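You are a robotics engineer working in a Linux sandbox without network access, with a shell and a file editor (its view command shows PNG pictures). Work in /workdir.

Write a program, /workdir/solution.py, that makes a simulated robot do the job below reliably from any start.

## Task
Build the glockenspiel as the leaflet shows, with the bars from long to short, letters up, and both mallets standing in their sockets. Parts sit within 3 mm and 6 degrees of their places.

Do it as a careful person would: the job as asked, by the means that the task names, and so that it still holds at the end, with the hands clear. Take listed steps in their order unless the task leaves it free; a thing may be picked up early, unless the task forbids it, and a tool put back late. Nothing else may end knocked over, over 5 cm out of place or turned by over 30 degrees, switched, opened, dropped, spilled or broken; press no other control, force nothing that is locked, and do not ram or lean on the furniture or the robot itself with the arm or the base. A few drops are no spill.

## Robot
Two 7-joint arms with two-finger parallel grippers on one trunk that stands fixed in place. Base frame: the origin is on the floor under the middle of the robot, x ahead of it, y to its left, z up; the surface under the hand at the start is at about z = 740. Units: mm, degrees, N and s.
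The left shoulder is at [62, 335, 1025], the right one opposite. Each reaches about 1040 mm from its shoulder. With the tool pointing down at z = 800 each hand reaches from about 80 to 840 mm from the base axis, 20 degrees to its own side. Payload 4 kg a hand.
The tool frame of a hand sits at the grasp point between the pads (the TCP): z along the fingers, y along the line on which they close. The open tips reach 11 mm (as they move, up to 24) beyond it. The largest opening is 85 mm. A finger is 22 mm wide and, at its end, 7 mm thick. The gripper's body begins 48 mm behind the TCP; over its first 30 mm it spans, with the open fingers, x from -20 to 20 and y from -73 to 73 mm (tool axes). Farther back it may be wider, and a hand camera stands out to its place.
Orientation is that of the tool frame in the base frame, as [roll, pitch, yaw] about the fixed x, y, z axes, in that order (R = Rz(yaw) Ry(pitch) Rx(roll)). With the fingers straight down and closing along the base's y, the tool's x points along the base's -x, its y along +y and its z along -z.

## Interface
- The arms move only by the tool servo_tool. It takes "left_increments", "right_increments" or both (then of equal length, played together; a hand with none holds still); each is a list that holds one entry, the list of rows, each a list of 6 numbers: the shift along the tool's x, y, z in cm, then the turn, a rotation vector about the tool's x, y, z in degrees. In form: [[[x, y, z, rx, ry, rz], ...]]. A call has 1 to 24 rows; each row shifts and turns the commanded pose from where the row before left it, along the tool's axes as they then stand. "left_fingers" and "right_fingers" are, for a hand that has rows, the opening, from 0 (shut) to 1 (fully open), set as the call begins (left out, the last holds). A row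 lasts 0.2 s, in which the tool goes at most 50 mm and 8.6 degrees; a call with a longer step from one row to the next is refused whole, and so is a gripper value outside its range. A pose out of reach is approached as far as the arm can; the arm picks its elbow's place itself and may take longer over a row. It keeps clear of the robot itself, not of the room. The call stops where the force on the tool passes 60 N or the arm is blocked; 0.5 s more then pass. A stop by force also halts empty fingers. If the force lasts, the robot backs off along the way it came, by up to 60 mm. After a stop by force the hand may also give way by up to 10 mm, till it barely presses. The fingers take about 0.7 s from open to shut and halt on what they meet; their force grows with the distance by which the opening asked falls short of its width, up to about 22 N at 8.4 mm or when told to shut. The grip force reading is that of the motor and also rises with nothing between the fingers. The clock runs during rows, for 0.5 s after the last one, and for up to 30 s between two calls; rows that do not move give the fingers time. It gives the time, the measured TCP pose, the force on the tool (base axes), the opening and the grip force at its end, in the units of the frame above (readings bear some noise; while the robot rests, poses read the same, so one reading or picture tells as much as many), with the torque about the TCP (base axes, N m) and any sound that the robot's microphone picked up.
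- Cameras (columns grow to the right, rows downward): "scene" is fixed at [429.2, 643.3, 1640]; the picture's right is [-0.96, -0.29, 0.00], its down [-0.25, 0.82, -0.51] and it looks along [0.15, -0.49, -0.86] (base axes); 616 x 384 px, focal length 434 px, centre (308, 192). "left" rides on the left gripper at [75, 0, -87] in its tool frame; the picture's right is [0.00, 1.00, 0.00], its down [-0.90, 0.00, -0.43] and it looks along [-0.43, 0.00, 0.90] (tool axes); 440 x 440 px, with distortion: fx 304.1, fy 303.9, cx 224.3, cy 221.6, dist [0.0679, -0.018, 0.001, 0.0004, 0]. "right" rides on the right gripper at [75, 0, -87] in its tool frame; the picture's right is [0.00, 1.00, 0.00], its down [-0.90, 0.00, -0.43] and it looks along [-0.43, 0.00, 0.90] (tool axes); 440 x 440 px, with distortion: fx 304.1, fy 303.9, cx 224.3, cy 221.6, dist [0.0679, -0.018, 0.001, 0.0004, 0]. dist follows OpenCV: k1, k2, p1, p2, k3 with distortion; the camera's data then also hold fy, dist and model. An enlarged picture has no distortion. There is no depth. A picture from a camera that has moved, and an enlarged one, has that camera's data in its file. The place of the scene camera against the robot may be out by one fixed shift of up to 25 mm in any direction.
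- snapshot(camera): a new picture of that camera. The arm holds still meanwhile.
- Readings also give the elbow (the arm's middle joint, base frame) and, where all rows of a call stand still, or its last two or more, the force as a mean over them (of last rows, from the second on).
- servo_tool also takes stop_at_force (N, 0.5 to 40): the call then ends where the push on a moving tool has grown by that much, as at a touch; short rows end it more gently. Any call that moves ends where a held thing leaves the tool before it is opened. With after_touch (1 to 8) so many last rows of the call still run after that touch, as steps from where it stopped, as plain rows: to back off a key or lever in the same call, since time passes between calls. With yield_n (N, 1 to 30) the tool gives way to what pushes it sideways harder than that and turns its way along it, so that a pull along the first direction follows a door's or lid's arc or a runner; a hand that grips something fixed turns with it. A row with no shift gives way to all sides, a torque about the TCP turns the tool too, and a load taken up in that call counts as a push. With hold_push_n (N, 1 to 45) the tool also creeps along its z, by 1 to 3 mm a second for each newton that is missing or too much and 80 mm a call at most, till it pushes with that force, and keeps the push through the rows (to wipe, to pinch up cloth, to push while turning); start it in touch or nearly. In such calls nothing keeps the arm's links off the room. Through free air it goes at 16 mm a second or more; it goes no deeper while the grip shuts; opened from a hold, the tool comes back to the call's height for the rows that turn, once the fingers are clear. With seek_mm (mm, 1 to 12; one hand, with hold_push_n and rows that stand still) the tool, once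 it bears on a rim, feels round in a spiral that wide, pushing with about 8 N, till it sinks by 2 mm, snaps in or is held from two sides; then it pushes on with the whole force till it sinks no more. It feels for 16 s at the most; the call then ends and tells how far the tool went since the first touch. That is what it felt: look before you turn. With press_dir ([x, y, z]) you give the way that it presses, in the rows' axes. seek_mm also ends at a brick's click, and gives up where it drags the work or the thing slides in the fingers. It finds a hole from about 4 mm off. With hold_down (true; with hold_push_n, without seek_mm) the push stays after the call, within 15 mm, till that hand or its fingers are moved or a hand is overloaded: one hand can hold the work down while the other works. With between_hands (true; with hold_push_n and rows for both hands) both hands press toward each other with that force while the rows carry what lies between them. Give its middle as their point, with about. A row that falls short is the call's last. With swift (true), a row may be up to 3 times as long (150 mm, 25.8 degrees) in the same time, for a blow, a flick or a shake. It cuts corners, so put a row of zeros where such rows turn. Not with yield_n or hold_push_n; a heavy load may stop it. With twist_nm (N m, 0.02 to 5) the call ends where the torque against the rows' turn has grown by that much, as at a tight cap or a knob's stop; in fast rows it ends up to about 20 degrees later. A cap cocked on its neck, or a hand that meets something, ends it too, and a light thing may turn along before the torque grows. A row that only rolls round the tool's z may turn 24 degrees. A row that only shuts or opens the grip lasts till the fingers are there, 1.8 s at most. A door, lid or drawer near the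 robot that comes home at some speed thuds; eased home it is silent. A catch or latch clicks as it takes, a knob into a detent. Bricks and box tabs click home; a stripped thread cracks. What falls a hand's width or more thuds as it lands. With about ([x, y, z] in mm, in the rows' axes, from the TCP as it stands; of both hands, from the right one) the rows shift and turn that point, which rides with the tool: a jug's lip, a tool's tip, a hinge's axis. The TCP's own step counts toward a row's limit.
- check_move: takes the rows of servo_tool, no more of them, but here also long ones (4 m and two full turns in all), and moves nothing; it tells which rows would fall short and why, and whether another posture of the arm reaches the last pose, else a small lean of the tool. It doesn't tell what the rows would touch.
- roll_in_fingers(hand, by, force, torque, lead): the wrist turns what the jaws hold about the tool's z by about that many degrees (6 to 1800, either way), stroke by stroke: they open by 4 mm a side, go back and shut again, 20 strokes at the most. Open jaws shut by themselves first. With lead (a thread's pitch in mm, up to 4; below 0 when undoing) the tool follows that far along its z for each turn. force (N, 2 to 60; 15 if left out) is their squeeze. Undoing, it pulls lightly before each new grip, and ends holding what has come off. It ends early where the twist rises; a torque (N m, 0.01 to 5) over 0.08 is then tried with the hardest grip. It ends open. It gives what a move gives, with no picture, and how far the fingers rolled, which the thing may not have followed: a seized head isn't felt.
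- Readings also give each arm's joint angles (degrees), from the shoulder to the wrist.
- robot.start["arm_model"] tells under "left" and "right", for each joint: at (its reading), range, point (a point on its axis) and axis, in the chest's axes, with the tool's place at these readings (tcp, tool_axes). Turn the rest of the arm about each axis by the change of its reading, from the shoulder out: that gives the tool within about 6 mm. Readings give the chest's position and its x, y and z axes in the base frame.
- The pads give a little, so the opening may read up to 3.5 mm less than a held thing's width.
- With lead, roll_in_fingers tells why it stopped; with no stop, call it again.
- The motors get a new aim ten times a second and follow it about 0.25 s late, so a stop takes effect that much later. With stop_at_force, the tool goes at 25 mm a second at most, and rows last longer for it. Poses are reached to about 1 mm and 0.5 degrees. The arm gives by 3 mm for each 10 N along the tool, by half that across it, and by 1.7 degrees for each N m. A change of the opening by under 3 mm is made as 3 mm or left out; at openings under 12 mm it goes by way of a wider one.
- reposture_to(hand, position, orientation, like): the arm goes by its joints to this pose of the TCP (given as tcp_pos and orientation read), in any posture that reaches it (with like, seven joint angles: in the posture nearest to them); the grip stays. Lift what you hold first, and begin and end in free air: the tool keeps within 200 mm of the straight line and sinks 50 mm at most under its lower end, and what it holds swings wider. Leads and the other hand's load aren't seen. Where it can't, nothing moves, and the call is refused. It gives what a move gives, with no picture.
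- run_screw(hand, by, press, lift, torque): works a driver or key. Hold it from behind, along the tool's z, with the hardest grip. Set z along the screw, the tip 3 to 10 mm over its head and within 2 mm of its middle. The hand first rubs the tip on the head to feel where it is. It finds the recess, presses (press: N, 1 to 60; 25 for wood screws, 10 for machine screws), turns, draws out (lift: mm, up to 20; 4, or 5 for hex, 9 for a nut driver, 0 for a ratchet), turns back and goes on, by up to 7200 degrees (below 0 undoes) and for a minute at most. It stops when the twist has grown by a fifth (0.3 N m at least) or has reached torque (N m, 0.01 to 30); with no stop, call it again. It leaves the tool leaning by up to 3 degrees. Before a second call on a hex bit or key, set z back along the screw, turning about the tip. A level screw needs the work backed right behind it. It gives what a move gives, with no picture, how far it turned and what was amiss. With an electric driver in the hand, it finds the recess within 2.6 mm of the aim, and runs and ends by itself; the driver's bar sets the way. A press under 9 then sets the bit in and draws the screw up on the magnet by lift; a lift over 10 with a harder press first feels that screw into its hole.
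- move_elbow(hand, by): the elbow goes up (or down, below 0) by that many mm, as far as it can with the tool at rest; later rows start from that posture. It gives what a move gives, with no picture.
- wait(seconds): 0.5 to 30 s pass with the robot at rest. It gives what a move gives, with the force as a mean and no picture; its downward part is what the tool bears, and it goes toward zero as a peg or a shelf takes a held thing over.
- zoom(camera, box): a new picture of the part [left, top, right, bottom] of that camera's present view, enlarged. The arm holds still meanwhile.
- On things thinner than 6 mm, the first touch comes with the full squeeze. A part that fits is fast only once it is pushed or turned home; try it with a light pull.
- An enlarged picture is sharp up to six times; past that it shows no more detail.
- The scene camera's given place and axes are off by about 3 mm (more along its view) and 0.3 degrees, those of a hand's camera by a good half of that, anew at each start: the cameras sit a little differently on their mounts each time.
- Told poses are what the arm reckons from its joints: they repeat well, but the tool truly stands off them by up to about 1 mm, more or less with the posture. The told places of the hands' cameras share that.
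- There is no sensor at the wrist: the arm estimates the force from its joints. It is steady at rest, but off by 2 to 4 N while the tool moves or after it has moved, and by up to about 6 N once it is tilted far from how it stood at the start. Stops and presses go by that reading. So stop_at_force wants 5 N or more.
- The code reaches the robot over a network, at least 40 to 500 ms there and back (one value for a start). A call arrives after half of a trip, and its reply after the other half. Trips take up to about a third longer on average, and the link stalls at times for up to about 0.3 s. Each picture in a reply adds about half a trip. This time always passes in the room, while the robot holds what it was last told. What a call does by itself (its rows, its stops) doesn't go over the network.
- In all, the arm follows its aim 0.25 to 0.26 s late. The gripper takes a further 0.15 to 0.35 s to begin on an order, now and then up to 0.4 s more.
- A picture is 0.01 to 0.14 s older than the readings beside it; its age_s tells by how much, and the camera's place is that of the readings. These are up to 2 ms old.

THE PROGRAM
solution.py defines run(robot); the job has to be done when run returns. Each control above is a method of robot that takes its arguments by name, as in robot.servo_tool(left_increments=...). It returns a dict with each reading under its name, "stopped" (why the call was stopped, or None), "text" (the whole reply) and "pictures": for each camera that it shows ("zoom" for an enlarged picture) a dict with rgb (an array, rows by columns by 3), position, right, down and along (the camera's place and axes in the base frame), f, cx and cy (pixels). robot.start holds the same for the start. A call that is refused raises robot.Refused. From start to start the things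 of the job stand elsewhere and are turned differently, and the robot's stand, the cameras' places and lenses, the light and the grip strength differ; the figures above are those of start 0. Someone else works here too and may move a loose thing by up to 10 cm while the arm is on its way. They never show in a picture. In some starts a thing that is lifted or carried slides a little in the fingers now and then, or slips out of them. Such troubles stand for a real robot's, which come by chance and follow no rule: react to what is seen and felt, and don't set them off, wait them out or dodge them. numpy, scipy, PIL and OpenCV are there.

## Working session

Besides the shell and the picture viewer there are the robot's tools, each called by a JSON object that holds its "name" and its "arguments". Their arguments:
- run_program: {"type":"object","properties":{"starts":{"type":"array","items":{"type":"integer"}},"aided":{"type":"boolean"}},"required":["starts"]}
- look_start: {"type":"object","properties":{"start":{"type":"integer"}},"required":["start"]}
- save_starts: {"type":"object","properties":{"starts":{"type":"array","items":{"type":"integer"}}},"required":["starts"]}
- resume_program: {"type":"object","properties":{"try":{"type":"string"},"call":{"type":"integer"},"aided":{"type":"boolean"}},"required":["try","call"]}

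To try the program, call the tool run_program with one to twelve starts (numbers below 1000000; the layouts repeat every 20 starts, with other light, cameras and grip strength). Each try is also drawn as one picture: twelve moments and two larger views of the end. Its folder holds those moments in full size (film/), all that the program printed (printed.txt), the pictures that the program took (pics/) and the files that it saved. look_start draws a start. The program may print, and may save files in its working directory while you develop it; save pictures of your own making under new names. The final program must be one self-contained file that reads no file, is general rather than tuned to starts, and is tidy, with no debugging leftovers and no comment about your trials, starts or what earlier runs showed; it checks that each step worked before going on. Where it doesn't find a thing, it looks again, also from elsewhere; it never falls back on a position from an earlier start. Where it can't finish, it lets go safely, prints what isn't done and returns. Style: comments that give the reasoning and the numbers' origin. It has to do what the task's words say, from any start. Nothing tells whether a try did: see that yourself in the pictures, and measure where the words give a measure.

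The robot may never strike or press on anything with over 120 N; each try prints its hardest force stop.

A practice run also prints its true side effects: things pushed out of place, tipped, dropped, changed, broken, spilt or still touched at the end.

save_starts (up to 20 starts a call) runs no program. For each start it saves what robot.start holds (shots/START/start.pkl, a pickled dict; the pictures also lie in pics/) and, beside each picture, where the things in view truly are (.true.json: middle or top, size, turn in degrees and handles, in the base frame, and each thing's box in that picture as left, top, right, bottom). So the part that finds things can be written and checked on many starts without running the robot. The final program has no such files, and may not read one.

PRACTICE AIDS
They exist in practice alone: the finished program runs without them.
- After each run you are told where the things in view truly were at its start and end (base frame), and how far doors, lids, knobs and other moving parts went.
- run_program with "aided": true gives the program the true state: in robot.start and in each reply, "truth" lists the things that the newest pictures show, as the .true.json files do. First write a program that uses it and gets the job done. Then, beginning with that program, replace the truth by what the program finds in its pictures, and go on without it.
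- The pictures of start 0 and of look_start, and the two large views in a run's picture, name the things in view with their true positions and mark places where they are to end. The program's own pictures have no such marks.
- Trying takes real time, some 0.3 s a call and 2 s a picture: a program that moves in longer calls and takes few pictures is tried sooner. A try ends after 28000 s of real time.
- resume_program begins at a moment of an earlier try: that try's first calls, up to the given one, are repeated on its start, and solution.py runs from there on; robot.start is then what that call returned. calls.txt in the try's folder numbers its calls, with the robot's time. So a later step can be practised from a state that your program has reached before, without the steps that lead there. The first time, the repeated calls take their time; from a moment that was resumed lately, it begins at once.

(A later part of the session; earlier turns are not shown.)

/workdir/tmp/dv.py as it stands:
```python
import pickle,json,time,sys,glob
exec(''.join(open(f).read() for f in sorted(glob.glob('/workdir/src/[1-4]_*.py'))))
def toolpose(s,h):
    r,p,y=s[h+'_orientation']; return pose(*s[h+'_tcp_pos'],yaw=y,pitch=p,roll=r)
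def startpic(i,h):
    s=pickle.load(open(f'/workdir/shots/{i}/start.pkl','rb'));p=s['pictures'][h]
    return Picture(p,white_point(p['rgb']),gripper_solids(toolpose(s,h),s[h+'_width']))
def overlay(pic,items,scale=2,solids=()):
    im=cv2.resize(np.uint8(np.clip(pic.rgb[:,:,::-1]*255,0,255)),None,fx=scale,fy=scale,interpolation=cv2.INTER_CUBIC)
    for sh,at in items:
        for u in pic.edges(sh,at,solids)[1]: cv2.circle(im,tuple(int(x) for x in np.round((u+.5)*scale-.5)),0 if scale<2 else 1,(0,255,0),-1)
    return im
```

```bash
cd /workdir && cat src/debug.py; for f in tmp/ev.sh tmp/sm.sh tmp/chk.py tmp/ov.py tmp/gb.py tmp/ed.py; do echo "== $f"; cat $f; done; ls runs | tail -12; df -h . | tail -1
```

```text
# ================= development hooks (not part of the final program)
import pickle as _pk, sys as _sys, traceback as _tb, builtins as _bi, time as _time
_L = open('log.txt', 'w'); _N = [0]; _ST = {'t': 0, 'calls': 0, 'truth': None}
def _log(*a):
    _bi.print('%5.0f' % _ST['t'], *a, file=_L, flush=True)
def print(*a):
    _log('PRINT', *a); _bi.print(*a)
def _desc(s): return (type(s).__name__, getattr(s, 'index', None), [(_desc(p), a) for p, a in getattr(s, 'fitted', [])])
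def _mk(d): return globals()[d[0]](*([d[1]] if d[1] is not None else []))
def _f(v): return '[' + ' '.join('%.2f' % x for x in v) + ']'
def _p(T): return '[%.1f %.1f %.1f|%.1f %.1f %.1f]' % (*T[:3, 3], *Rotation.from_matrix(T[:3, :3]).as_euler('xyz', degrees=True))
_look = Arm.look
def _look2(self, around=None):
    pic = _look(self, around); _N[0] += 1; pic.n = _N[0]
    d = dict(pic.__dict__); d['rgb'] = np.float16(d['rgb']); d.pop('hsv'); d['tool'] = self.tool; d['opening'] = self.opening
    _pk.dump(d, open('p%03d.pkl' % pic.n, 'wb')); _log('look', pic.n, self.side, _p(self.tool), self.opening)
    return pic
Arm.look = _look2
_fit = fit; _FITS = []
def fit(picture, shape, at, doubts, solids=()):
    out, q = _fit(picture, shape, at, doubts, solids); n = getattr(picture, 'n', 0); fr = _sys._getframe(1)
    while fr.f_code.co_name in ('refine', '<genexpr>', '<listcomp>'): fr = fr.f_back
    who = fr.f_code.co_name
    if who not in ('locate', 'hunt'): _log('  fit', n, who, shape.name, 'q=%.2f' % q, _p(out), 'moved', _f(offset(at, out)))
    _FITS.append((n, who, _desc(shape), at, out, q, list(solids), doubts))
    return out, q
_servo = Arm.servo
def _servo2(self, poses, opening=None, **o):
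    s = _servo(self, poses, opening, **o); r = self._reply
    _log('servo', _ST['calls'], _sys._getframe(1).f_code.co_name, self.side[0], len(poses), _p(self.tool), 'lag', _f(offset(poses[-1], self.tool)), 'w', self.opening,
         'F', r[self.side + '_contact_force'], 'q', [int(x) for x in r[self.side + '_joint angles']], 'ey', int(r[self.side + '_elbow'][1]), s or '', [l for l in r['text'].split('\n') if 'sound' in l or 'heard' in l] or '')
    return s
Arm.servo = _servo2
_read = Arm.read
def _read2(self, reply):
    self._reply = reply; _ST['t'] = reply.get('t', _ST['t']); _read(self, reply)
Arm.read = _read2
def _trace(name):
    f = getattr(Builder, name)
    def g(self, *a, **k):
        if name in ('put_on', 'insert'):
            _ST.setdefault('states', {})[_ST['calls']] = _pk.dumps(dict(frame_at=self.frame_at, fitted=[(_desc(p), x) for p, x in self.frame.fitted], back=self.back, homes=self.homes, active=self.active and self.active.side,
                arms=[dict(mount=m.mount, white=m.white, aim=m.aim, load=m.load and (_desc(m.load[0]), m.load[1])) for m in self.arms], start={k: v for k, v in _ST['start'].items() if k != 'pictures'}))
            _log('STATE', _ST['calls'], name)
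        _log('>>', name, *[getattr(x, 'name', getattr(x, 'side', '')) for x in a]); r = f(self, *a, **k)
        if name == 'see_load': _log('   held', _p(a[0].load[1]), 'mount', _f(a[0].mount))
        elif name == 'free_spots': _log('   plan spots', len(r), r and _p(r[0]))
        elif name == 'plan': _log('   plan', r and r[0].side, r and _p(r[1]))
        elif isinstance(r, (bool, np.bool_)): _log('<<', name, r)
        return r
    setattr(Builder, name, g)
for _n in ('put_on', 'inspect', 'lay_down', 'turn_over', 'find', 'shift', 'seize', 'free_spots', 'shows_seated', 'thread', 'swing_on', 'put_back', 'drag', 'lift', 'park', 'pick', 'insert', 'seated', 'see_load', 'plan', 'survey'): _trace(_n)
class _Count:
    def __init__(s, r): s.r = r; s.start = r.start; s.Refused = r.Refused
    def __getattr__(s, k):
        f = getattr(s.r, k)
        def g(**a):
            _ST['calls'] += 1; r = f(**a)
            if r.get('truth'): _ST['truth'] = r['truth']
            return r
        return g
_insert = Builder.insert
def _truth(part):
    T = _ST['truth'] or []; T = T['things'] if isinstance(T, dict) else T
    for t in T:
        if (t['size'][1] == part.length and 'bar' in t['name'] if isinstance(part, Bar) else part.name.split()[-1] in t['name'] and 'board' not in t['name']):
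            _log('  TRUTH', t['name'], t['centre'], t['size'], {k: v for k, v in t.items() if k not in ('name', 'centre', 'size', 'box')})
def _insert2(self, arm, part, seat, attempt):
    n = _ST['step']
    if 'DROPS' in globals() and n in DROPS and n not in _ST.setdefault('dropped', set()):
        if 'TURNS' in globals():
            rng = np.random.default_rng(int(abs(self.frame_at[0, 3]) * 1000) + n); _ST['dropped'].add(n)
            arm.move(pose(*rng.uniform(-15, 15, 2), 15) @ arm.aim @ pose(yaw=rng.uniform(*TURNS) * np.sign(arm.last_joint))); _log('DROP', _p(arm.tool @ arm.load[1]))
            arm.servo([arm.aim], part.width + 14); arm.servo([arm.aim], 0); arm.check_load()
        _ST['dropped'].add(n); rng = np.random.default_rng(int(abs(self.frame_at[0, 3]) * 1000) + n)
        hold = np.linalg.inv(arm.load[1]); turn = self.placing(arm, part, seat, hold)[1]
        goal = self.outlook(part, self.frame_at @ seat @ turn @ hold)
        way = arm.way(*(lifted(t, self.safe_height(arm)) for t in (arm.aim, goal)), 10, arm.last_joint)[0]
        far = rng.uniform(*globals().get('SPAN', (0, 220)))
        k = int(np.argmin([abs(np.linalg.norm((w - way[0])[:3, 3]) - far) for w in way]))
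        arm.move(lifted(arm.aim, self.safe_height(arm)), way[k]); _log('DROP', k, len(way), _p(arm.tool @ arm.load[1]))
        arm.servo([arm.aim], part.width + 14); arm.servo([arm.aim], 0); arm.check_load()
    return _insert(self, arm, part, seat, attempt)
Builder.insert = _insert2
_put_on = Builder.put_on
def _put_on2(self, part, seat):
    global letter_side
    n = _ST['step'] = _ST.get('step', len(self.frame.fitted) - 1) + 1
    if n in globals().get('FLIPS', ()):
        _, at = self.find([part]); self.rest = home = raised(levelled(at), TABLE + RIBS - at[2, 3]); keep = letter_side; self.homes = [home]
        try:
            _log('DROP flip'); self.turn_over(part, home)
        except Setback as s: self.clear_up(part, s)
        letter_side = keep
    if n >= globals().get('STOP', 99): return False
    ok = _put_on(self, part, seat)
    if not ok and 'DROPS' in globals() and n > 1: _log('PRINT FAILED', part.name); return not self.active.load
    return ok
Builder.put_on = _put_on2
_thread = Builder.thread
def _thread2(self, arm, goal, attempt):
    down = _thread(self, arm, goal, attempt)
    if down and attempt == 0 and _ST['step'] in globals().get('PULLS', ()):
        _log('DROP pull'); arm.move(raised(arm.aim, 6) @ pose(1, 1, roll=2)); return False
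    return down
Builder.thread = _thread2
_find = Builder.find
def _find2(self, shapes, near=None):
    try: return _find(self, shapes, near)
    finally:
        if near is not None and shapes[0] is not self.frame: _truth(shapes[0])
Builder.find = _find2
_hunt = hunt
def hunt(pictures, shape, count=4):
    r = _hunt(pictures, shape, count); _log('  hunt', [p.n for p in pictures], shape.name, *['%.2f %s' % (q, _p(a)) for q, a in r if q > .3]); return r
_run = run
def run(robot):
    t0 = _time.time()
    robot = _Count(robot)
    if 'RESUME' in globals():
        S = _pk.loads(_pk.load(open(RESUME[0] + '/states.pkl', 'rb'))[RESUME[1]]); _ST['calls'] = RESUME[1]
        st = dict(S['start']); st.update(robot.wait(seconds=.5)); st['pictures'] = {h: robot.snapshot(camera=h)['pictures'][h] for h in ('left', 'right')}
        robot.start = st; init = Builder.__init__
        def init2(self, r):
            init(self, r); self.frame_at, self.back = S['frame_at'], S['back']; self.frame.fitted = [(_mk(d), x) for d, x in S['fitted']]
            for m, d in zip(self.arms, S['arms']):
                m.mount, m.white, m.aim, m.load = d['mount'], d['white'], d['aim'] if np.abs(offset(d['aim'], m.tool)).max() < 3 else m.tool, d['load'] and (_mk(d['load'][0]), d['load'][1])
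                if m.side == S['active']: self.active = m
            self.homes = S.get('homes') or [f[4] for f in _pk.load(open(RESUME[0] + '/fits.pkl', 'rb')) if f[1] == 'inspect' and f[7][3] == 0 and f[2][0] == 'Bar']
            self.sights = []; self.standing = [x for p, x in self.frame.fitted if isinstance(p, Mallet)]
        Builder.__init__ = init2
    _ST['start'] = robot.start
    try: _run(robot)
    except Exception: _log(_tb.format_exc()); _bi.print(_tb.format_exc()[-150:])
    _pk.dump(_FITS, open('fits.pkl', 'wb')); _pk.dump(_ST.get('states'), open('states.pkl', 'wb')); _log('real', _time.time() - t0)
== tmp/ev.sh
#!/bin/bash
# ev.sh run start t0 t1 : events only
d=/workdir/runs/$(printf %03d $1)_start$2; awk -v a=${3:-0} -v b=${4:-99999} '$1+0>=a && $1+0<=b' $d/log.txt | grep -E 'PRINT|DROP|TRUTH|hunt|>> (put_on|shift|turn_over|lay_down|drag)|inspect .*q=|Error|File|  plan' | awk '{k=$2 $3; if ($2=="fit" && k==p) next; p=k; print}' | sed 's/ moved.*//; s/  */ /g' | cut -c1-${5:-190}
== tmp/sm.sh
#!/bin/bash
# sm.sh run start from to width: compact log of one start
d=/workdir/runs/$(printf %03d $1)_start$2; awk -v a=${3:-0} -v b=${4:-99999} '$1+0>=a && $1+0<=b' $d/log.txt | grep -v -e ' locate ' -e '>> see_load' -e STATE | cut -c1-${5:-200}
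== tmp/chk.py
# chk.py run... : setbacks and extra tries per start
import sys,glob,re
for r in sys.argv[1:]:
  for d in sorted(glob.glob('/workdir/runs/%03d_start*'%int(r))):
    L=open(d+'/log.txt').read();part='';out=[]
    for l in L.split('\n'):
        m=re.search(r'>> put_on (.*)',l)
        if m: part=''.join(m[1].split()[:1])
        if '<< thread False' in l: out.append(l.split()[0]+':T-'+part)
        if '<< shows_seated False' in l: out.append(l.split()[0]+':S-'+part)
        if '>> shift' in l: out.append(l.split()[0]+':shift-'+part)
        if '>> turn_over' in l: out.append(l.split()[0]+':turn-'+part)
        if 'PRINT' in l: out.append(l.split()[0]+':'+'_'.join(l.split()[-4:]))
        if 'Error' in l: out.append(l)
    print(d.split('/')[-1],' '.join(out))
== tmp/ov.py
# ov.py rundir scale cols n n n : overlay the fits of those looks
exec(open('/workdir/tmp/dv.py').read())
def getpic(d,n):
    p=Picture.__new__(Picture);p.__dict__=pickle.load(open('%s/p%03d.pkl'%(d,n),'rb'));p.rgb=np.float32(p.rgb);p.hsv=cv2.cvtColor(cv2.GaussianBlur(p.rgb,(0,0),.7),cv2.COLOR_RGB2HSV);return p
def mk(d):
    s=globals()[d[0]](*([d[1]] if d[1] is not None else []))
    if d[0]=='Frame': s.fitted=[(mk(p),a) for p,a in d[2]]
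    return s
def rundir(k): return glob.glob('/workdir/runs/%03d_start%s'%(int(k.split('/')[0]),(k.split('/')+['*'])[1]))[0]
if __name__=='__main__' and sys.argv[0].endswith('ov.py'):
    d=rundir(sys.argv[1]);sc=float(sys.argv[2]);cols=int(sys.argv[3]);F=pickle.load(open(d+'/fits.pkl','rb'));ims=[]
    for n in map(int,sys.argv[4:]):
        p=getpic(d,n);im=overlay(p,[],sc);best={}
        for f in F:
            if f[0]==n and f[1]!='exact_seat' and (f[1]!='locate' or f[5]>.5): best[(f[1],f[2][0],f[2][1],tuple(np.round(f[4][:2,3]/30)) if f[1]=='locate' else 0)]=f
        for f in best.values():
            for u in p.edges(mk(f[2]),f[4],f[6])[1]: cv2.circle(im,tuple(int(x) for x in np.round((u+.5)*sc-.5)),0 if sc<1.9 else 1,(0,255,0) if f[1]!='see_load' else (255,0,255),-1)
        cv2.putText(im,str(n),(3,20),0,.7,(0,255,255),2);ims.append(im)
    while len(ims)%cols: ims.append(im*0)
    cv2.imwrite('/workdir/tmp/a.png',np.vstack([np.hstack(ims[k:k+cols]) for k in range(0,len(ims),cols)]))
== tmp/gb.py
# gb.py run scale cols n.. : refit with current code, colour good/bad points
import sys
exec(open('/workdir/tmp/ov.py').read().split("if __name__")[0])
def goodbad(p,shape,at,solids):
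    pts,uv,normal,mix=p.edges(shape,at,solids)
    ticks=np.arange(-3,3.01,.25)
    prof=cv2.remap(cv2.GaussianBlur(p.rgb,(0,0),.6),np.float32(uv[:,None]+normal[:,None]*ticks[:,None]),None,cv2.INTER_CUBIC)
    st,ticks=contrast(prof[:,:-8]-prof[:,8:],mix[:,None]),ticks[4:-4]
    return uv,st.max(1)>.025,np.abs(ticks[st.argmax(1)])<.9
d=rundir(sys.argv[1]);sc=float(sys.argv[2]);cols=int(sys.argv[3]);F=pickle.load(open(d+'/fits.pkl','rb'));ims=[]
for arg in sys.argv[4:]:
    n,who=(arg.split(':')+['see_frame'])[:2];n=int(n)
    p=getpic(d,n);im=overlay(p,[],sc)
    fs=[f for f in F if f[0]==n and f[1]==who]
    if fs:
        f=max(fs,key=lambda f:f[5]);sh=mk(f[2]);at,q=_fit0([p],sh,f[3],f[7],f[6]) if '_fit0' in globals() else fit(p,sh,f[3],f[7],f[6])
        print(n,who,'old %.2f new %.2f'%(f[5],q),np.round(offset(f[4],at),2))
        for u,a,b in zip(*goodbad(p,sh,at,f[6])): cv2.circle(im,tuple(int(x) for x in np.round((u+.5)*sc-.5)),1,(0,255,0) if a and b else (255,128,0) if a else (255,0,255),-1)
    cv2.putText(im,str(n),(3,20),0,.7,(0,255,255),2);ims.append(im)
while len(ims)%cols: ims.append(im*0)
cv2.imwrite('/workdir/tmp/a.png',np.vstack([np.hstack(ims[k:k+cols]) for k in range(0,len(ims),cols)]))
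== tmp/ed.py
def sub(path, old, new):
    s=open(path).read(); assert s.count(old)==1, (path, s.count(old), old); open(path,'w').write(s.replace(old,new))
def between(path, a, b, new):
    s=open(path).read(); i=s.index(a); j=s.index(b,i); open(path,'w').write(s[:i]+new+s[j:])
P,V,A,B,D=['/workdir/src/%s.py'%n for n in('1_parts','2_vision','3_arm','4_build','debug')]
026_start16
026_start3
026_start30
026_start31
027_start35
027_start36
027_start37
027_start38
027_start39
027_start41
027_start42
027_start43
/dev/vda        252G   13G   69G  16% /
```

```bash
cd /workdir && for s in 35 38 39 43 41; do echo "=== $s"; tmp/ev.sh 27 $s | tail -40 | cut -c1-200; done
```

```text
=== 35
 690 >> lay_down right 
 709 hunt [103, 104] mallet 0.65 [586.2 -352.1 768.8|0.0 0.0 10.9] 0.63 [586.1 -352.0 768.2|0.0 0.0 10.9]
 709 plan right [5.9 0.0 16.9|180.0 25.0 0.0]
 718 fit 105 inspect mallet q=0.72 [584.1 -353.5 764.5|0.0 0.0 10.8]
 726 PRINT the mallet is not to be made out in the fingers
 726 >> lay_down right 
 745 hunt [108, 109] mallet 0.68 [585.9 -351.9 769.1|0.0 0.0 10.8] 0.43 [585.2 -350.8 765.2|0.0 0.0 11.3]
 745 plan right [5.9 0.0 16.9|180.0 25.0 0.0]
 754 fit 110 inspect mallet q=0.83 [583.6 -353.5 764.9|0.0 0.0 10.7]
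 762 PRINT the mallet is not to be made out in the fingers
 762 >> lay_down right 
 781 hunt [113, 114] mallet 0.64 [586.3 -352.0 768.6|0.0 0.0 10.6]
 781 plan right [5.9 0.0 16.9|180.0 25.0 0.0]
 790 fit 115 inspect mallet q=0.78 [584.4 -353.5 765.1|0.0 -0.0 10.3]
 798 PRINT the mallet is not to be made out in the fingers
 798 >> lay_down right 
 816 hunt [118, 119] mallet 0.66 [585.3 -352.3 768.4|0.0 0.0 10.9] 0.66 [585.3 -352.3 768.3|0.0 0.0 10.9]
 816 plan right [5.9 0.0 16.9|180.0 25.0 0.0]
 826 fit 120 inspect mallet q=0.83 [583.1 -353.7 764.1|0.0 0.0 10.7]
 833 PRINT the mallet is not to be made out in the fingers
 833 >> lay_down right 
 852 hunt [123, 124] mallet 0.63 [586.1 -352.9 770.2|0.0 0.0 10.6]
 852 plan right [5.9 0.0 16.9|180.0 25.0 0.0]
 861 fit 125 inspect mallet q=0.82 [583.9 -353.9 764.8|0.0 0.0 10.8]
 869 PRINT the mallet is not to be made out in the fingers
 869 >> lay_down right 
 871 PRINT the mallet slipped out of the fingers
 877 hunt [127, 128] mallet 0.98 [575.2 -379.9 757.3|0.0 0.0 1.9] 0.67 [588.0 -351.4 757.0|0.0 0.0 10.8]
 877 >> shift mallet 
 888 plan spots 16 [460.0 120.0 746.9|0.0 -2.2 0.0]
 888 plan right [0.0 0.0 14.6|180.0 0.0 0.0]
 892 fit 131 inspect mallet q=0.99 [576.0 -380.4 756.1|-0.1 -1.3 1.9]
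 899 >> lay_down right 
 916 hunt [132, 133] mallet 0.66 [458.6 120.9 745.7|0.0 0.0 0.3]
 916 plan right [5.9 0.0 16.9|180.0 25.0 0.0]
 924 fit 134 inspect mallet q=0.98 [458.9 120.6 742.2|0.0 -2.2 0.2]
 957 >> put_on mallet 
 957 plan right [5.9 0.0 16.9|180.0 25.0 0.0]
 974 fit 140 inspect mallet q=0.98 [587.5 -351.1 756.1|0.0 -0.0 10.4]
 1002 PRINT The glockenspiel is built.
=== 38
 515 fit 65 inspect 100 mm purple bar q=1.00 [531.2 172.1 754.2|0.0 -0.0 2.2]
 540 >> put_on 95 mm red bar 
 540 plan right [0.0 0.0 19.6|180.0 0.0 0.0]
 550 fit 70 inspect 95 mm red bar q=0.91 [371.6 216.0 754.1|0.0 -0.0 2.3]
 562 PRINT the 95 mm red bar slipped out of the fingers
 574 hunt [73, 74] 95 mm red bar 1.00 [391.5 90.3 738.8|0.0 0.0 131.1]
 574 plan right [0.0 0.0 21.1|180.0 0.0 0.0]
 581 fit 75 inspect 95 mm red bar q=0.95 [390.0 91.8 738.4|0.1 0.4 -48.1]
 608 >> put_on 90 mm orange bar 
 608 plan left [0.0 0.0 19.6|180.0 0.0 0.0]
 618 fit 80 inspect 90 mm orange bar q=0.89 [524.9 321.3 754.3|0.0 -0.0 2.3]
 646 >> put_on 85 mm yellow bar 
 646 plan left [0.0 0.0 19.6|180.0 0.0 0.0]
 652 fit 85 inspect 85 mm yellow bar q=0.93 [360.8 315.2 753.4|0.0 -0.0 2.2]
 679 >> put_on 80 mm green bar 
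 679 plan left [0.0 0.0 19.6|180.0 0.0 0.0]
 683 fit 90 inspect 80 mm green bar q=0.86 [528.6 221.6 753.9|0.0 -0.0 2.4]
 709 >> put_on mallet 
 709 plan right [5.9 0.0 16.9|180.0 25.0 0.0]
 732 fit 95 inspect mallet q=0.98 [469.9 -409.1 756.4|-0.0 0.0 -3.4]
 749 PRINT the mallet is not to be made out in the fingers
 749 >> lay_down right 
 775 hunt [99, 100] mallet 0.75 [473.6 -408.6 755.8|0.0 0.0 -3.6] 0.61 [467.6 -453.5 754.9|0.0 0.0 -3.5]
 775 plan right [5.9 0.0 16.9|180.0 25.0 0.0]
 786 fit 101 inspect mallet q=0.98 [473.0 -409.7 755.8|-0.0 -0.0 -3.5]
 822 >> put_on mallet 
 822 plan right [5.9 0.0 16.9|180.0 25.0 0.0]
 832 fit 107 inspect mallet q=0.98 [467.2 -455.5 756.2|0.0 0.0 -3.5]
 848 PRINT the mallet is not to be made out in the fingers
 848 >> lay_down right 
 874 hunt [111, 112] mallet 0.55 [470.7 -454.9 755.3|0.0 0.0 -3.6]
 887 hunt [113, 114] mallet 0.87 [467.0 -459.8 757.2|0.0 0.0 -3.6]
 887 plan right [5.9 0.0 16.9|180.0 25.0 0.0]
 897 fit 115 inspect mallet q=0.98 [470.1 -456.2 756.6|-0.0 -0.0 -3.5]
 913 PRINT the mallet is not to be made out in the fingers
 913 >> lay_down right 
 939 hunt [119, 120] mallet 0.79 [470.1 -451.8 758.5|0.0 0.0 -3.5]
 939 plan right [5.9 0.0 16.9|180.0 25.0 0.0]
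 948 fit 121 inspect mallet q=0.98 [469.8 -453.0 759.0|0.0 -0.0 -3.5]
 986 PRINT The glockenspiel is built.
=== 39
 440 fit 56 inspect 110 mm teal bar q=0.97 [647.4 317.0 753.8|-0.0 -0.0 1.5]
 463 >> put_on 105 mm blue bar 
 463 plan left [0.0 0.0 19.6|180.0 0.0 0.0]
 476 fit 61 inspect 105 mm blue bar q=0.98 [482.8 313.6 754.3|-0.0 -0.0 1.6]
 498 >> put_on 100 mm purple bar 
 498 plan left [0.0 0.0 19.6|180.0 0.0 0.0]
 504 fit 66 inspect 100 mm purple bar q=0.98 [651.3 118.0 753.5|0.0 -0.0 1.5]
 529 >> put_on 95 mm red bar 
 529 plan left [0.0 0.0 19.6|180.0 0.0 0.0]
 535 fit 71 inspect 95 mm red bar q=0.91 [486.3 163.6 754.6|-0.0 -0.0 1.5]
 560 >> put_on 90 mm orange bar 
 560 plan left [0.0 0.0 19.6|180.0 0.0 0.0]
 574 fit 76 inspect 90 mm orange bar q=0.91 [647.8 267.8 753.8|-0.0 -0.0 1.5]
 596 >> put_on 85 mm yellow bar 
 596 plan left [0.0 0.0 19.6|180.0 0.0 0.0]
 602 fit 81 inspect 85 mm yellow bar q=0.89 [483.9 263.9 753.7|0.0 -0.0 1.6]
 626 >> put_on 80 mm green bar 
 626 plan left [0.0 0.0 19.6|180.0 0.0 0.0]
 632 fit 86 inspect 80 mm green bar q=0.89 [650.3 168.2 754.0|-0.0 -0.0 1.4]
 654 >> put_on mallet 
 654 plan right [5.9 0.0 16.9|180.0 25.0 0.0]
 678 fit 91 inspect mallet q=0.98 [543.6 -444.0 754.6|-0.0 -0.0 -2.4]
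 760 PRINT the mallet does not go on
 760 >> lay_down right 
 782 hunt [106, 107] mallet 1.00 [541.8 -438.1 758.2|0.0 0.0 -2.6] 0.93 [542.8 -488.8 755.2|0.0 0.0 -2.4]
 782 plan right [5.9 0.0 16.9|180.0 25.0 0.0]
 792 fit 108 inspect mallet q=0.98 [541.2 -438.3 757.6|0.0 -0.0 -2.6]
 823 >> put_on mallet 
 823 plan right [5.9 0.0 16.9|180.0 25.0 0.0]
 832 fit 114 inspect mallet q=0.98 [541.9 -488.8 754.8|0.0 -0.0 -2.4]
 845 PRINT the mallet slipped out of the fingers
 857 hunt [117, 118] mallet 0.83 [564.9 -229.8 747.6|0.0 0.0 66.9]
 857 >> shift mallet 
 857 plan right [0.0 0.0 14.6|180.0 0.0 0.0]
 866 fit 119 inspect mallet q=0.98 [563.2 -230.7 743.4|-0.4 -0.3 67.0]
 874 >> lay_down right 
 889 hunt [120, 121] mallet 1.00 [544.5 -488.0 756.8|0.0 0.0 -2.4]
 889 plan right [5.9 0.0 16.9|180.0 25.0 0.0]
 899 fit 122 inspect mallet q=0.98 [543.6 -488.3 755.0|0.0 -0.0 -2.3]
 932 PRINT The glockenspiel is built.
=== 43
 956 hunt [101, 102] mallet 0.52 [515.6 -320.3 770.8|0.0 0.0 0.6]
 969 hunt [103, 104] mallet 0.52 [514.9 -321.2 774.2|0.0 0.0 0.4]
 982 hunt [105, 106] mallet 0.55 [516.0 -320.3 770.3|0.0 0.0 0.6]
 982 plan right [5.9 0.0 16.9|180.0 25.0 0.0]
 991 fit 107 inspect mallet q=0.56 [515.5 -320.2 763.4|-0.0 -0.0 0.1]
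 991 PRINT the mallet no longer lies where it was seen
 1005 hunt [109, 110] mallet 0.61 [515.2 -320.2 770.6|0.0 0.0 0.6]
 1005 plan right [5.9 0.0 16.9|180.0 25.0 0.0]
 1014 fit 111 inspect mallet q=0.83 [515.7 -320.3 768.9|-0.0 -0.0 0.0]
 1079 PRINT the mallet has swivelled in the fingers
 1079 >> lay_down right 
 1090 plan spots 16 [415.0 -75.0 746.9|-0.0 -2.2 30.0]
 1090 >> lay_down right 
 1114 hunt [123, 124] mallet 0.77 [524.7 -317.5 765.9|0.0 0.0 -2.8]
 1114 >> shift mallet 
 1114 plan right [0.0 0.0 14.6|180.0 0.0 0.0]
 1123 fit 125 inspect mallet q=0.66 [524.7 -317.9 764.8|0.8 -4.6 -2.5]
 1133 >> lay_down right 
 1146 hunt [126, 127] mallet 0.58 [515.9 -319.9 771.4|0.0 0.0 0.6]
 1146 plan right [5.9 0.0 16.9|180.0 25.0 0.0]
 1155 fit 128 inspect mallet q=0.94 [516.5 -319.8 771.0|-0.0 -0.0 -0.0]
 1333 PRINT the mallet is not to be made out in the fingers
 1333 >> lay_down right 
 1358 hunt [153, 154] mallet 0.70 [522.9 -317.1 766.0|0.0 0.0 0.5]
 1358 plan right [5.9 0.0 16.9|180.0 25.0 0.0]
 1368 fit 155 inspect mallet q=1.00 [522.6 -317.4 766.3|-0.0 -0.0 0.4]
 1394 PRINT something is in the way
 1394 >> lay_down right 
 1419 hunt [159, 160] mallet 0.83 [502.3 -317.6 760.9|0.0 0.0 0.4] 0.77 [515.2 -283.1 756.9|0.0 0.0 2.0]
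 1419 plan right [5.9 0.0 16.9|180.0 25.0 0.0]
 1428 fit 161 inspect mallet q=0.94 [501.9 -318.0 761.7|0.0 -0.0 0.4]
 1534 PRINT the mallet does not go on
 1534 >> lay_down right 
 1563 hunt [176, 177] mallet 0.85 [517.3 -313.2 757.1|0.0 0.0 0.4] 0.88 [515.6 -278.6 757.3|0.0 0.0 2.1]
 1563 plan right [5.9 0.0 16.9|180.0 25.0 0.0]
 1572 fit 178 inspect mallet q=0.98 [517.2 -313.3 756.3|-0.0 -0.0 0.4]
 1635 >> put_on mallet 
 1635 plan right [5.9 0.0 16.9|180.0 25.0 0.0]
 1644 fit 187 inspect mallet q=0.99 [515.4 -278.1 755.5|-0.0 -0.0 2.3]
 1732 PRINT The glockenspiel is built.
=== 41
 294 plan left [0.0 0.0 19.6|180.0 0.0 0.0]
 303 fit 35 inspect 110 mm teal bar q=1.00 [637.3 369.2 754.2|-0.0 -0.0 2.4]
 332 >> put_on 105 mm blue bar 
 332 plan left [0.0 0.0 19.6|180.0 0.0 0.0]
 338 fit 40 inspect 105 mm blue bar q=1.00 [472.8 362.5 753.6|-0.0 -0.0 2.4]
 365 >> put_on 100 mm purple bar 
 365 plan left [0.0 0.0 19.6|180.0 0.0 0.0]
 370 fit 45 inspect 100 mm purple bar q=1.00 [645.1 169.3 753.9|-0.0 -0.0 2.4]
 395 >> put_on 95 mm red bar 
 395 plan right [-2.4 0.0 21.1|180.0 -10.0 0.0]
 408 fit 50 inspect 95 mm red bar q=1.00 [481.4 212.4 754.8|-0.0 -0.0 2.3]
 435 >> put_on 90 mm orange bar 
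 435 plan left [0.0 0.0 19.6|180.0 0.0 0.0]
 445 fit 55 inspect 90 mm orange bar q=1.00 [639.5 319.9 754.6|-0.0 -0.0 2.4]
 470 >> put_on 85 mm yellow bar 
 470 plan left [4.8 0.0 21.9|180.0 20.0 0.0]
 476 fit 60 inspect 85 mm yellow bar q=1.00 [475.7 312.2 754.1|-0.0 -0.0 2.4]
 502 >> put_on 80 mm green bar 
 502 plan right [-8.1 0.0 21.5|180.0 -35.0 0.0]
 515 fit 65 inspect 80 mm green bar q=1.00 [645.4 220.0 755.1|-0.0 0.0 2.3]
 518 PRINT the right arm fell short of a pose: out of reach
 533 hunt [67, 68] 80 mm green bar 1.00 [643.9 219.2 751.8|0.0 0.0 2.3] 1.00 [643.9 219.2 751.8|0.0 0.0 2.4] 1.00 [643.9 219.2 751.8|0.0 0.0 2.4]
 533 plan right [-8.1 0.0 21.5|180.0 -35.0 0.0]
 544 fit 69 inspect 80 mm green bar q=1.00 [645.4 220.1 753.6|-0.0 -0.0 2.3]
 547 PRINT the right arm fell short of a pose: out of reach
 561 hunt [71, 72] 80 mm green bar 1.00 [643.5 219.0 750.5|0.0 0.0 2.4] 1.00 [643.6 219.0 750.7|0.0 0.0 2.4] 1.00 [643.6 219.0 750.5|0.0 0.0 2.5]
 561 >> shift 80 mm green bar 
 561 plan left [0.0 0.0 21.1|180.0 0.0 0.0]
 567 fit 73 inspect 80 mm green bar q=1.00 [643.1 219.3 753.4|-0.5 -0.3 2.4]
 576 >> lay_down left 
 590 hunt [74, 75] 80 mm green bar 1.00 [644.6 220.4 750.8|0.0 0.0 2.2] 1.00 [644.6 220.4 750.7|0.0 0.0 2.2] 1.00 [644.6 220.4 750.8|0.0 0.0 2.2]
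 590 plan right [-8.1 0.0 21.5|180.0 -35.0 0.0]
 601 fit 76 inspect 80 mm green bar q=1.00 [646.2 221.1 754.5|-0.0 0.0 2.2]
 628 >> put_on mallet 
 628 plan right [5.9 0.0 16.9|180.0 25.0 0.0]
 658 fit 81 inspect mallet q=0.98 [565.8 -420.6 753.2|-0.0 -0.0 0.0]
 694 >> put_on mallet 
 694 plan right [5.9 0.0 16.9|180.0 25.0 0.0]
 724 fit 87 inspect mallet q=1.00 [565.8 -465.9 753.0|0.0 -0.0 -0.0]
 761 PRINT The glockenspiel is built.
```

```bash
cd /workdir && tmp/ev.sh 27 35 | grep -n -A12 'put_on mallet' | head -20 | cut -c1-160; t=$(grep -m1 'put_on mallet' runs/027_start35/log.txt | awk '{print $1}'); echo $t; tmp/sm.sh 27 35 $t 735 215 | grep -v hunt | head -130
```

```text
40: 454 >> put_on mallet 
41- 454 plan right [5.9 0.0 16.9|180.0 25.0 0.0]
42- 472 fit 70 inspect mallet q=0.98 [576.8 -354.9 756.9|-0.0 -0.0 10.5]
43- 557 PRINT the mallet does not go on
44- 557 >> lay_down right 
45- 579 hunt [85, 86] mallet 0.77 [584.8 -398.2 755.7|0.0 0.0 10.6] 0.60 [581.0 -352.9 755.8|0.0 0.0 10.6]
46- 579 >> shift mallet 
47- 579 plan right [0.0 0.0 14.6|180.0 0.0 0.0]
48- 588 fit 87 inspect mallet q=0.98 [585.1 -399.5 756.2|0.3 -0.6 10.5]
49- 596 >> lay_down right 
50- 606 hunt [88, 89] mallet 0.71 [581.9 -353.4 768.2|0.0 0.0 10.9]
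51- 606 plan right [5.9 0.0 16.9|180.0 25.0 0.0]
52- 616 fit 90 inspect mallet q=0.67 [579.9 -355.0 763.4|-0.0 -0.0 10.6]
--
99: 957 >> put_on mallet 
100- 957 plan right [5.9 0.0 16.9|180.0 25.0 0.0]
101- 974 fit 140 inspect mallet q=0.98 [587.5 -351.1 756.1|0.0 -0.0 10.4]
102- 1002 PRINT The glockenspiel is built.
454
  454 servo 293 move l 1 [450.6 45.0 851.2|-179.9 -0.5 -90.3] lag [-0.00 0.21 -0.19 0.10 -0.09 0.20] w 59.6 F [-1.6, -0.4, -0.5] q [9, 44, -44, 94, 35, 56, 24] ey 291  
  454 look 69 left [450.6 45.0 851.2|-179.9 -0.5 -90.3] 59.6
  454 >> shows_seated  80 mm green bar 
  454   fit 69 see_frame frame q=0.90 [572.9 15.0 740.5|0.0 0.0 180.0] moved [0.08 -0.18 0.46 -0.00 -0.00 -0.08]
  454   fit 69 shows_seated 80 mm green bar q=0.91 [450.8 14.9 785.0|-0.2 -0.8 -90.5] moved [0.16 0.38 0.19 -0.18 -0.78 -0.46]
  454 << shows_seated True
  454 << seated True
  454 << put_on True
  454 >> put_on mallet 
  454 >> find  
  454 >> plan mallet   
  454    plan right [5.9 0.0 16.9|180.0 25.0 0.0]
  454 >> inspect right mallet  
  454 >> park left
  469 servo 295 move l 13 [469.4 459.3 1000.0|180.0 -0.3 -8.0] lag [-0.50 0.78 0.00 -0.00 0.30 0.15] w 59.6 F [-1.1, -1.0, 0.4] q [-39, 21, -30, 91, 11, 69, 14] ey 430  
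  472 servo 296 move r 9 [594.7 -351.6 873.3|-179.9 0.1 10.7] lag [1.36 -0.10 0.65 0.10 -0.10 -0.13] w 20.0 F [-0.9, 1.1, 1.0] q [0, 39, 3, 82, -2, 58, 15] ey -337  
  472 look 70 right [594.7 -351.6 873.3|-179.9 0.1 10.7] 20.0
  472   fit 70 inspect mallet q=0.98 [576.8 -354.9 756.9|-0.0 -0.0 10.5] moved [-0.26 0.09 -0.12 -0.00 -0.00 -0.11]
  472   fit 70 inspect mallet q=0.99 [576.8 -354.9 757.0|-0.0 -0.0 10.5] moved [0.01 -0.00 -0.00 -0.00 -0.00 -0.00]
  472 >> pick right mallet  
  472 >> seize right mallet  
  473 servo 298 move r 4 [583.1 -354.0 806.1|-179.9 25.0 10.7] lag [0.29 0.20 -0.31 -0.00 -0.00 -0.22] w 20.0 F [1.7, 0.9, 0.0] q [2, 61, 5, 54, 0, 88, 12] ey -322  
  475 servo 299 follow r 6 [583.0 -354.2 783.5|-179.9 25.0 10.7] lag [0.42 0.38 0.29 -0.00 -0.00 -0.22] w 20.0 F [1.8, 1.0, 0.3] q [2, 63, 5, 55, 0, 85, 12] ey -322  
  477 servo 300 follow r 7 [583.3 -354.1 774.2|-179.9 25.0 10.7] lag [0.41 0.34 -0.47 -0.00 -0.00 -0.22] w 20.0 F [2.2, 1.2, 0.7] q [2, 63, 5, 55, 0, 85, 12] ey -322  
  478 servo 301 grip r 1 [583.3 -354.1 774.3|-179.9 25.0 10.7] lag [0.37 0.34 -0.56 -0.00 -0.00 -0.22] w 5.9 F [2.3, 1.2, 1.1] q [2, 63, 5, 55, 0, 85, 12] ey -322  
  478 >> lift right
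  479 servo 302 move r 2 [583.2 -353.9 819.0|-179.8 25.0 10.7] lag [0.44 0.12 -0.27 0.10 -0.00 -0.22] w 5.9 F [0.0, 0.7, -0.5] q [2, 60, 5, 54, 0, 89, 12] ey -323  
  479 << lift True
  479 look 71 right [583.2 -353.9 819.0|-179.8 25.0 10.7] 5.9
  479   fit 71 see_load mallet q=0.84 [577.0 -355.0 803.4|0.2 0.0 10.6] moved [-0.43 -0.00 -0.52 -0.00 0.02 -0.00]
  479    held [0.9 0.0 16.8|-180.0 25.0 0.0] mount [0.73 2.26 -1.96]
  479 >> insert right mallet  
  484 servo 304 move r 23 [409.7 14.0 923.3|-180.0 -45.2 -59.8] lag [-0.05 -0.62 0.54 0.15 0.18 -0.15] w 5.9 F [1.2, 1.4, 0.2] q [85, 53, 40, 73, 9, 81, -115] ey 7  
  484 look 72 right [409.7 14.0 923.3|-180.0 -45.2 -59.8] 5.9
  484   fit 72 see_load mallet q=0.84 [418.3 -1.5 910.2|0.1 -70.1 -59.9] moved [-2.04 0.02 -2.59 -0.00 0.04 -0.03]
  484    held [3.2 0.4 21.9|-180.0 24.9 0.0] mount [0.73 2.26 -1.96]
  484   fit 72 see_frame frame q=0.90 [571.9 17.1 738.3|0.0 0.0 -179.9] moved [-0.57 0.62 -1.74 -0.00 -0.00 0.16]
  484 >> thread right  
  486 servo 306 move r 4 [477.7 -42.6 892.2|179.6 -65.2 -59.3] lag [0.53 -0.72 0.78 0.12 0.14 -0.20] w 5.9 F [1.6, 0.5, 0.0] q [83, 66, 45, 73, 18, 78, -118] ey 56  
  487 servo 307 follow r 1 [477.4 -42.4 888.4|179.5 -65.0 -59.3] lag [-0.33 -0.57 0.83 0.02 -0.06 -0.20] w 5.9 F [1.6, 0.9, 0.0] q [83, 67, 45, 73, 18, 78, -118] ey 56  
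  488 servo 308 follow r 1 [476.7 -41.9 887.1|179.5 -65.0 -59.3] lag [0.08 -0.35 0.05 0.02 -0.06 -0.20] w 5.9 F [1.5, 0.6, -0.1] q [83, 67, 45, 73, 18, 78, -118] ey 56  
  488 servo 309 follow r 1 [476.8 -42.4 884.8|179.5 -65.1 -59.3] lag [-0.04 -0.14 0.49 0.02 0.04 -0.20] w 5.9 F [1.5, 0.6, -0.1] q [83, 67, 45, 73, 18, 78, -118] ey 56  
  490 servo 310 follow r 6 [476.7 -41.9 877.7|179.5 -65.0 -59.3] lag [-0.34 -0.31 0.09 0.02 -0.06 -0.20] w 5.9 F [0.9, 1.2, 0.1] q [83, 68, 44, 73, 17, 78, -119] ey 59  
  496 servo 311 follow r 24 [476.4 -41.5 850.8|179.6 -65.1 -59.4] lag [0.32 -0.25 -0.76 0.03 0.04 -0.16] w 5.9 F [0.1, 0.7, 4.2] q [83, 70, 44, 72, 16, 77, -120] ey 64  
  497 servo 312 follow r 4 [477.1 -41.3 850.5|179.7 -65.3 -59.5] lag [4.33 -0.95 -2.43 0.04 0.24 -0.12] w 5.9 F [0.5, 0.4, 0.4] q [83, 71, 44, 72, 16, 77, -120] ey 66 stopped in row 4 (right hand): the force on the 
  497 << thread True
  497 look 73 right [477.1 -41.3 850.5|179.7 -65.3 -59.5] 5.9
  497 look 74 right [477.1 -41.3 850.5|179.7 -65.3 -59.5] 5.9
  497   fit 74 see_foot mallet's foot q=0.30 [483.8 -53.4 776.3|-0.0 0.0 -59.8] moved [0.20 -0.12 -0.00 -0.00 0.00 0.00]
  497 >> lift right
  498 servo 315 move r 2 [476.5 -42.8 895.8|179.7 -65.0 -59.5] lag [0.69 1.27 0.78 0.04 -0.06 -0.12] w 5.9 F [-0.3, -0.2, -0.1] q [83, 66, 45, 73, 18, 79, -118] ey 54  
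  498 << lift True
  498 << insert False
  498 >> insert right mallet  
  500 servo 316 move r 6 [405.2 20.5 921.5|-179.9 -45.0 -59.9] lag [-0.07 0.28 0.02 0.09 -0.06 0.06] w 5.9 F [0.9, 0.8, 0.6] q [86, 53, 40, 72, 8, 81, -115] ey 10  
  500 look 75 right [405.2 20.5 921.5|-179.9 -45.0 -59.9] 5.9
  500   fit 75 see_load mallet q=0.75 [415.6 1.9 906.4|0.2 -69.9 -60.0] moved [-0.59 -0.03 -0.97 0.00 0.02 0.03]
  500    held [4.4 0.4 25.7|-180.0 24.9 0.0] mount [0.73 2.26 -1.96]
  500   fit 75 see_frame frame q=0.89 [571.8 16.9 738.3|0.0 -0.0 -179.9] moved [-1.51 0.21 -1.73 -0.00 -0.00 -0.00]
  500 >> thread right  
  502 servo 318 move r 4 [474.8 -39.3 892.9|179.6 -65.2 -59.4] lag [0.42 -0.03 0.31 0.02 0.12 -0.19] w 5.9 F [0.3, 0.3, 0.9] q [84, 67, 45, 72, 17, 79, -118] ey 57  
  503 servo 319 follow r 1 [474.2 -38.6 889.3|179.5 -65.1 -59.3] lag [-0.50 0.14 -0.25 0.01 0.02 -0.23] w 5.9 F [0.1, 0.3, 0.4] q [84, 67, 45, 72, 17, 79, -118] ey 57  
  504 servo 320 follow r 1 [474.5 -38.7 887.4|179.5 -65.1 -59.4] lag [-0.40 0.17 -0.26 -0.08 0.02 -0.19] w 5.9 F [0.3, 0.1, 0.3] q [84, 67, 45, 72, 17, 79, -118] ey 57  
  504 servo 321 follow r 1 [474.3 -38.7 885.2|179.5 -65.1 -59.4] lag [-0.66 0.50 -0.34 -0.08 0.02 -0.19] w 5.9 F [0.2, -0.2, 0.3] q [83, 67, 45, 72, 17, 79, -118] ey 57  
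  505 servo 322 follow r 1 [474.3 -38.7 885.4|179.5 -65.1 -59.4] lag [-0.53 0.74 -0.55 -0.08 0.02 -0.19] w 5.9 F [0.1, -0.2, 0.3] q [83, 67, 45, 72, 17, 79, -118] ey 57  
  506 servo 323 follow r 1 [475.8 -39.5 885.3|179.5 -65.1 -59.4] lag [-0.07 0.09 0.68 -0.08 0.02 -0.19] w 5.9 F [0.4, 0.2, 0.4] q [83, 67, 45, 72, 17, 79, -118] ey 58  
  510 servo 324 follow r 18 [474.3 -38.4 878.8|179.5 -65.1 -59.4] lag [-0.08 0.63 -0.54 -0.08 0.02 -0.19] w 5.9 F [0.7, 0.2, -0.2] q [83, 68, 45, 72, 17, 78, -119] ey 59  
  515 servo 325 follow r 24 [474.4 -38.2 850.4|179.5 -65.1 -59.4] lag [-0.63 0.44 -0.42 -0.08 0.02 -0.19] w 5.9 F [1.3, -0.1, 1.4] q [83, 71, 44, 72, 16, 77, -120] ey 65  
  517 servo 326 follow r 4 [474.9 -38.5 850.3|179.5 -65.2 -59.3] lag [3.71 0.16 -1.87 0.01 0.12 -0.23] w 5.9 F [1.3, -0.5, 0.5] q [83, 71, 44, 71, 16, 77, -120] ey 65 stopped in row 4 (right hand): the force on the 
  517 << thread True
  517 look 76 right [474.9 -38.5 850.3|179.5 -65.2 -59.3] 5.9
  517 look 77 right [474.9 -38.5 850.3|179.5 -65.2 -59.3] 5.9
  517   fit 77 see_foot mallet's foot q=0.10 [481.8 -51.3 776.3|0.0 -0.0 -59.8] moved [-2.81 -0.01 0.00 0.00 -0.00 -0.00]
  517 >> lift right
  518 servo 329 move r 2 [474.6 -38.4 895.3|179.7 -64.9 -60.0] lag [-0.10 0.21 -0.22 -0.43 -0.18 0.06] w 5.9 F [1.3, -0.8, -0.6] q [83, 66, 45, 72, 17, 80, -117] ey 56  
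  518 << lift True
  518 << insert False
  518 >> insert right mallet  
  520 servo 330 move r 6 [403.0 24.1 921.4|-179.9 -45.3 -59.8] lag [-0.83 0.23 0.23 0.14 0.22 -0.04] w 5.9 F [0.1, 0.6, 0.8] q [86, 54, 41, 71, 8, 82, -115] ey 13  
  520 look 78 right [403.0 24.1 921.4|-179.9 -45.3 -59.8] 5.9
  520   fit 78 see_load mallet q=0.70 [414.1 5.3 906.2|0.2 -70.2 -59.9] moved [-0.07 -0.25 0.17 0.00 0.02 0.00]
  520   fit 78 see_load mallet q=0.75 [410.7 11.0 908.8|0.1 -63.7 -59.8] moved [0.14 0.43 0.59 -0.00 -0.60 0.05]
  520    held [4.5 -0.1 26.3|-180.0 24.9 0.0] mount [0.73 2.26 -1.96]
  520   fit 78 see_frame frame q=0.91 [572.1 16.6 737.9|0.0 -0.0 -179.9] moved [-1.92 0.21 -2.09 -0.00 -0.00 0.00]
  520 >> thread right  
  522 servo 332 move r 4 [473.7 -39.2 892.6|-180.0 -65.3 -59.7] lag [0.25 0.55 -0.06 0.14 0.20 -0.06] w 5.9 F [0.8, 0.6, 0.2] q [84, 67, 45, 72, 17, 79, -118] ey 57  
  523 servo 333 follow r 1 [474.2 -39.3 889.3|179.9 -65.2 -59.6] lag [0.12 0.16 0.38 0.13 0.10 -0.10] w 5.9 F [0.8, 0.1, -0.1] q [84, 67, 45, 72, 17, 79, -118] ey 58  
  524 servo 334 follow r 1 [474.2 -39.1 887.3|179.9 -65.2 -59.6] lag [0.17 0.15 0.48 0.13 0.10 -0.10] w 5.9 F [0.5, 0.5, -0.1] q [84, 67, 45, 72, 17, 79, -118] ey 58  
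  524 servo 335 follow r 1 [474.0 -39.2 885.2|179.9 -65.2 -59.6] lag [0.16 0.40 0.69 0.13 0.10 -0.10] w 5.9 F [0.4, 0.7, 0.0] q [84, 67, 45, 72, 17, 78, -118] ey 59  
  528 servo 336 follow r 18 [473.7 -38.1 878.0|179.9 -65.2 -59.6] lag [-0.49 0.11 -0.22 0.13 0.10 -0.10] w 5.9 F [0.7, 1.3, -0.1] q [84, 68, 45, 72, 17, 78, -119] ey 60  
  534 servo 337 follow r 24 [474.1 -38.0 850.3|179.8 -65.2 -59.6] lag [-0.29 -0.29 -0.19 0.03 0.10 -0.10] w 5.9 F [0.2, 0.4, 2.9] q [83, 71, 44, 72, 16, 77, -120] ey 67  
  535 servo 338 follow r 4 [474.5 -37.8 850.2|180.0 -65.4 -59.8] lag [3.84 -0.73 -2.07 0.05 0.30 -0.02] w 5.9 F [-0.4, 0.3, 10.4] q [83, 71, 44, 71, 16, 77, -120] ey 67  
  535 << thread True
  535 look 79 right [474.5 -37.8 850.2|180.0 -65.4 -59.8] 5.9
  535 look 80 right [474.5 -37.8 850.2|180.0 -65.4 -59.8] 5.9
  535   fit 80 see_foot mallet's foot q=0.20 [483.2 -53.1 775.9|0.0 -0.0 -59.8] moved [-0.87 -0.10 0.00 0.00 -0.00 -0.00]
  535 >> lift right
  536 servo 341 move r 2 [473.4 -38.4 889.7|-179.9 -65.0 -60.2] lag [-1.17 0.52 0.21 -0.21 -0.10 0.15] w 5.9 F [0.6, 0.8, -0.6] q [84, 67, 45, 72, 17, 79, -118] ey 56  
  536 << lift True
  536 << insert False
  536 >> insert right mallet  
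  538 servo 342 move r 6 [403.1 24.0 920.6|179.7 -45.2 -59.7] lag [-0.92 -0.14 0.84 -0.19 0.10 -0.11] w 5.9 F [0.0, 0.6, 0.3] q [86, 54, 41, 71, 8, 82, -115] ey 12  
  538 look 81 right [403.1 24.0 920.6|179.7 -45.2 -59.7] 5.9
  538   fit 81 see_load mallet q=0.71 [414.4 4.8 905.1|-0.7 -70.1 -59.3] moved [-0.74 0.03 -1.26 -0.00 0.02 0.02]
  538   fit 81 see_load mallet q=0.76 [411.2 10.1 907.5|-0.6 -63.9 -59.3] moved [0.04 -0.02 1.03 -0.00 0.45 0.07]
  538    held [4.7 -0.1 26.8|180.0 24.9 -0.0] mount [0.73 2.26 -1.96]
  538   fit 81 see_frame frame q=0.87 [571.9 16.4 737.6|0.0 -0.0 -179.9] moved [-1.38 0.24 -2.41 -0.00 -0.00 -0.01]
  538 >> thread right  
  540 servo 344 move r 4 [473.8 -38.8 891.7|-179.8 -65.3 -60.1] lag [-0.27 -0.09 0.34 -0.02 0.17 0.08] w 5.9 F [0.6, 0.7, -0.9] q [84, 67, 46, 72, 17, 79, -118] ey 58  
  541 servo 345 follow r 1 [474.1 -38.9 888.2|-179.9 -65.2 -60.0] lag [-0.62 -0.30 0.77 -0.03 0.07 0.04] w 5.9 F [0.4, 0.4, -0.9] q [84, 67, 45, 72, 17, 79, -118] ey 58  
  542 servo 346 follow r 1 [473.8 -37.6 886.2|-179.9 -65.2 -60.1] lag [-1.04 -0.85 -0.13 -0.12 0.07 0.08] w 5.9 F [0.5, 0.1, -1.3] q [84, 68, 45, 72, 17, 79, -118] ey 59  
  543 servo 347 follow r 1 [472.9 -39.0 884.0|-179.9 -65.2 -60.0] lag [-1.05 0.29 0.32 -0.03 0.07 0.04] w 5.9 F [0.5, 0.3, -0.9] q [84, 68, 45, 72, 17, 79, -118] ey 59  
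  543 servo 348 follow r 1 [474.3 -38.7 884.1|-179.8 -65.2 -60.1] lag [-0.76 -0.69 0.71 -0.02 0.07 0.08] w 5.9 F [0.3, 0.1, -1.2] q [84, 68, 45, 72, 17, 79, -118] ey 59  
  544 servo 349 follow r 1 [474.2 -38.7 884.0|-179.8 -65.2 -60.1] lag [-0.77 -0.94 0.93 -0.02 0.07 0.08] w 5.9 F [0.4, 0.0, -1.1] q [84, 68, 45, 72, 17, 79, -118] ey 58  
  548 servo 350 follow r 18 [472.6 -38.5 877.1|-179.8 -65.2 -60.1] lag [-0.99 0.05 0.21 -0.02 0.07 0.08] w 5.9 F [0.1, -0.4, -0.8] q [84, 68, 45, 72, 16, 78, -119] ey 60  
  554 servo 351 follow r 24 [473.5 -37.9 850.2|-179.9 -65.3 -60.1] lag [-0.15 -1.03 -0.26 -0.12 0.17 0.08] w 5.9 F [0.3, -0.4, 4.9] q [83, 71, 44, 71, 15, 77, -120] ey 67  
  556 servo 352 follow r 4 [473.8 -38.7 850.1|-179.9 -65.2 -60.1] lag [4.32 -0.89 -1.40 -0.12 0.07 0.08] w 5.9 F [0.8, -1.0, 1.2] q [83, 71, 44, 72, 15, 77, -120] ey 66 stopped in row 4 (right hand): the force on th
  556 << thread True
  556 look 82 right [473.8 -38.7 850.1|-179.9 -65.2 -60.1] 5.9
  556 look 83 right [473.8 -38.7 850.1|-179.9 -65.2 -60.1] 5.9
  556   fit 83 see_foot mallet's foot q=0.20 [483.6 -54.8 775.6|0.0 0.0 -60.0] moved [-0.38 0.16 -0.00 0.00 0.00 0.00]
  556 >> lift right
  557 servo 355 move r 2 [473.0 -38.5 894.6|-179.9 -65.1 -60.0] lag [-0.70 0.59 -0.31 -0.03 -0.03 0.04] w 5.9 F [-0.5, 0.2, 0.9] q [84, 67, 46, 72, 17, 79, -118] ey 57  
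  557 << lift True
  557 << insert False
  557 PRINT the mallet does not go on
  557 >> lay_down right 
  560 servo 356 move r 14 [539.1 -216.8 940.2|-179.6 -13.7 -19.6] lag [-1.11 -1.04 -0.48 0.40 0.00 -0.04] w 5.9 F [-0.3, 1.3, 0.8] q [25, 23, 10, 99, 5, 46, -39] ey -263  
  563 servo 357 move r 13 [589.2 -352.7 815.0|180.0 24.8 10.5] lag [-0.18 -0.18 0.35 0.02 0.07 0.05] w 5.9 F [1.2, 0.5, 0.5] q [0, 61, 2, 52, 2, 90, 10] ey -330  
  565 servo 358 follow r 6 [588.5 -353.1 790.4|180.0 24.9 10.5] lag [-0.62 0.09 1.22 0.02 -0.03 0.05] w 5.9 F [1.4, -0.2, 0.1] q [0, 63, 2, 53, 2, 87, 10] ey -330  
```

```bash
cd /workdir && python3 tmp/ov.py 27/35 1.1 3 72 73 74 75 77 80
```

```text
(no output)
```

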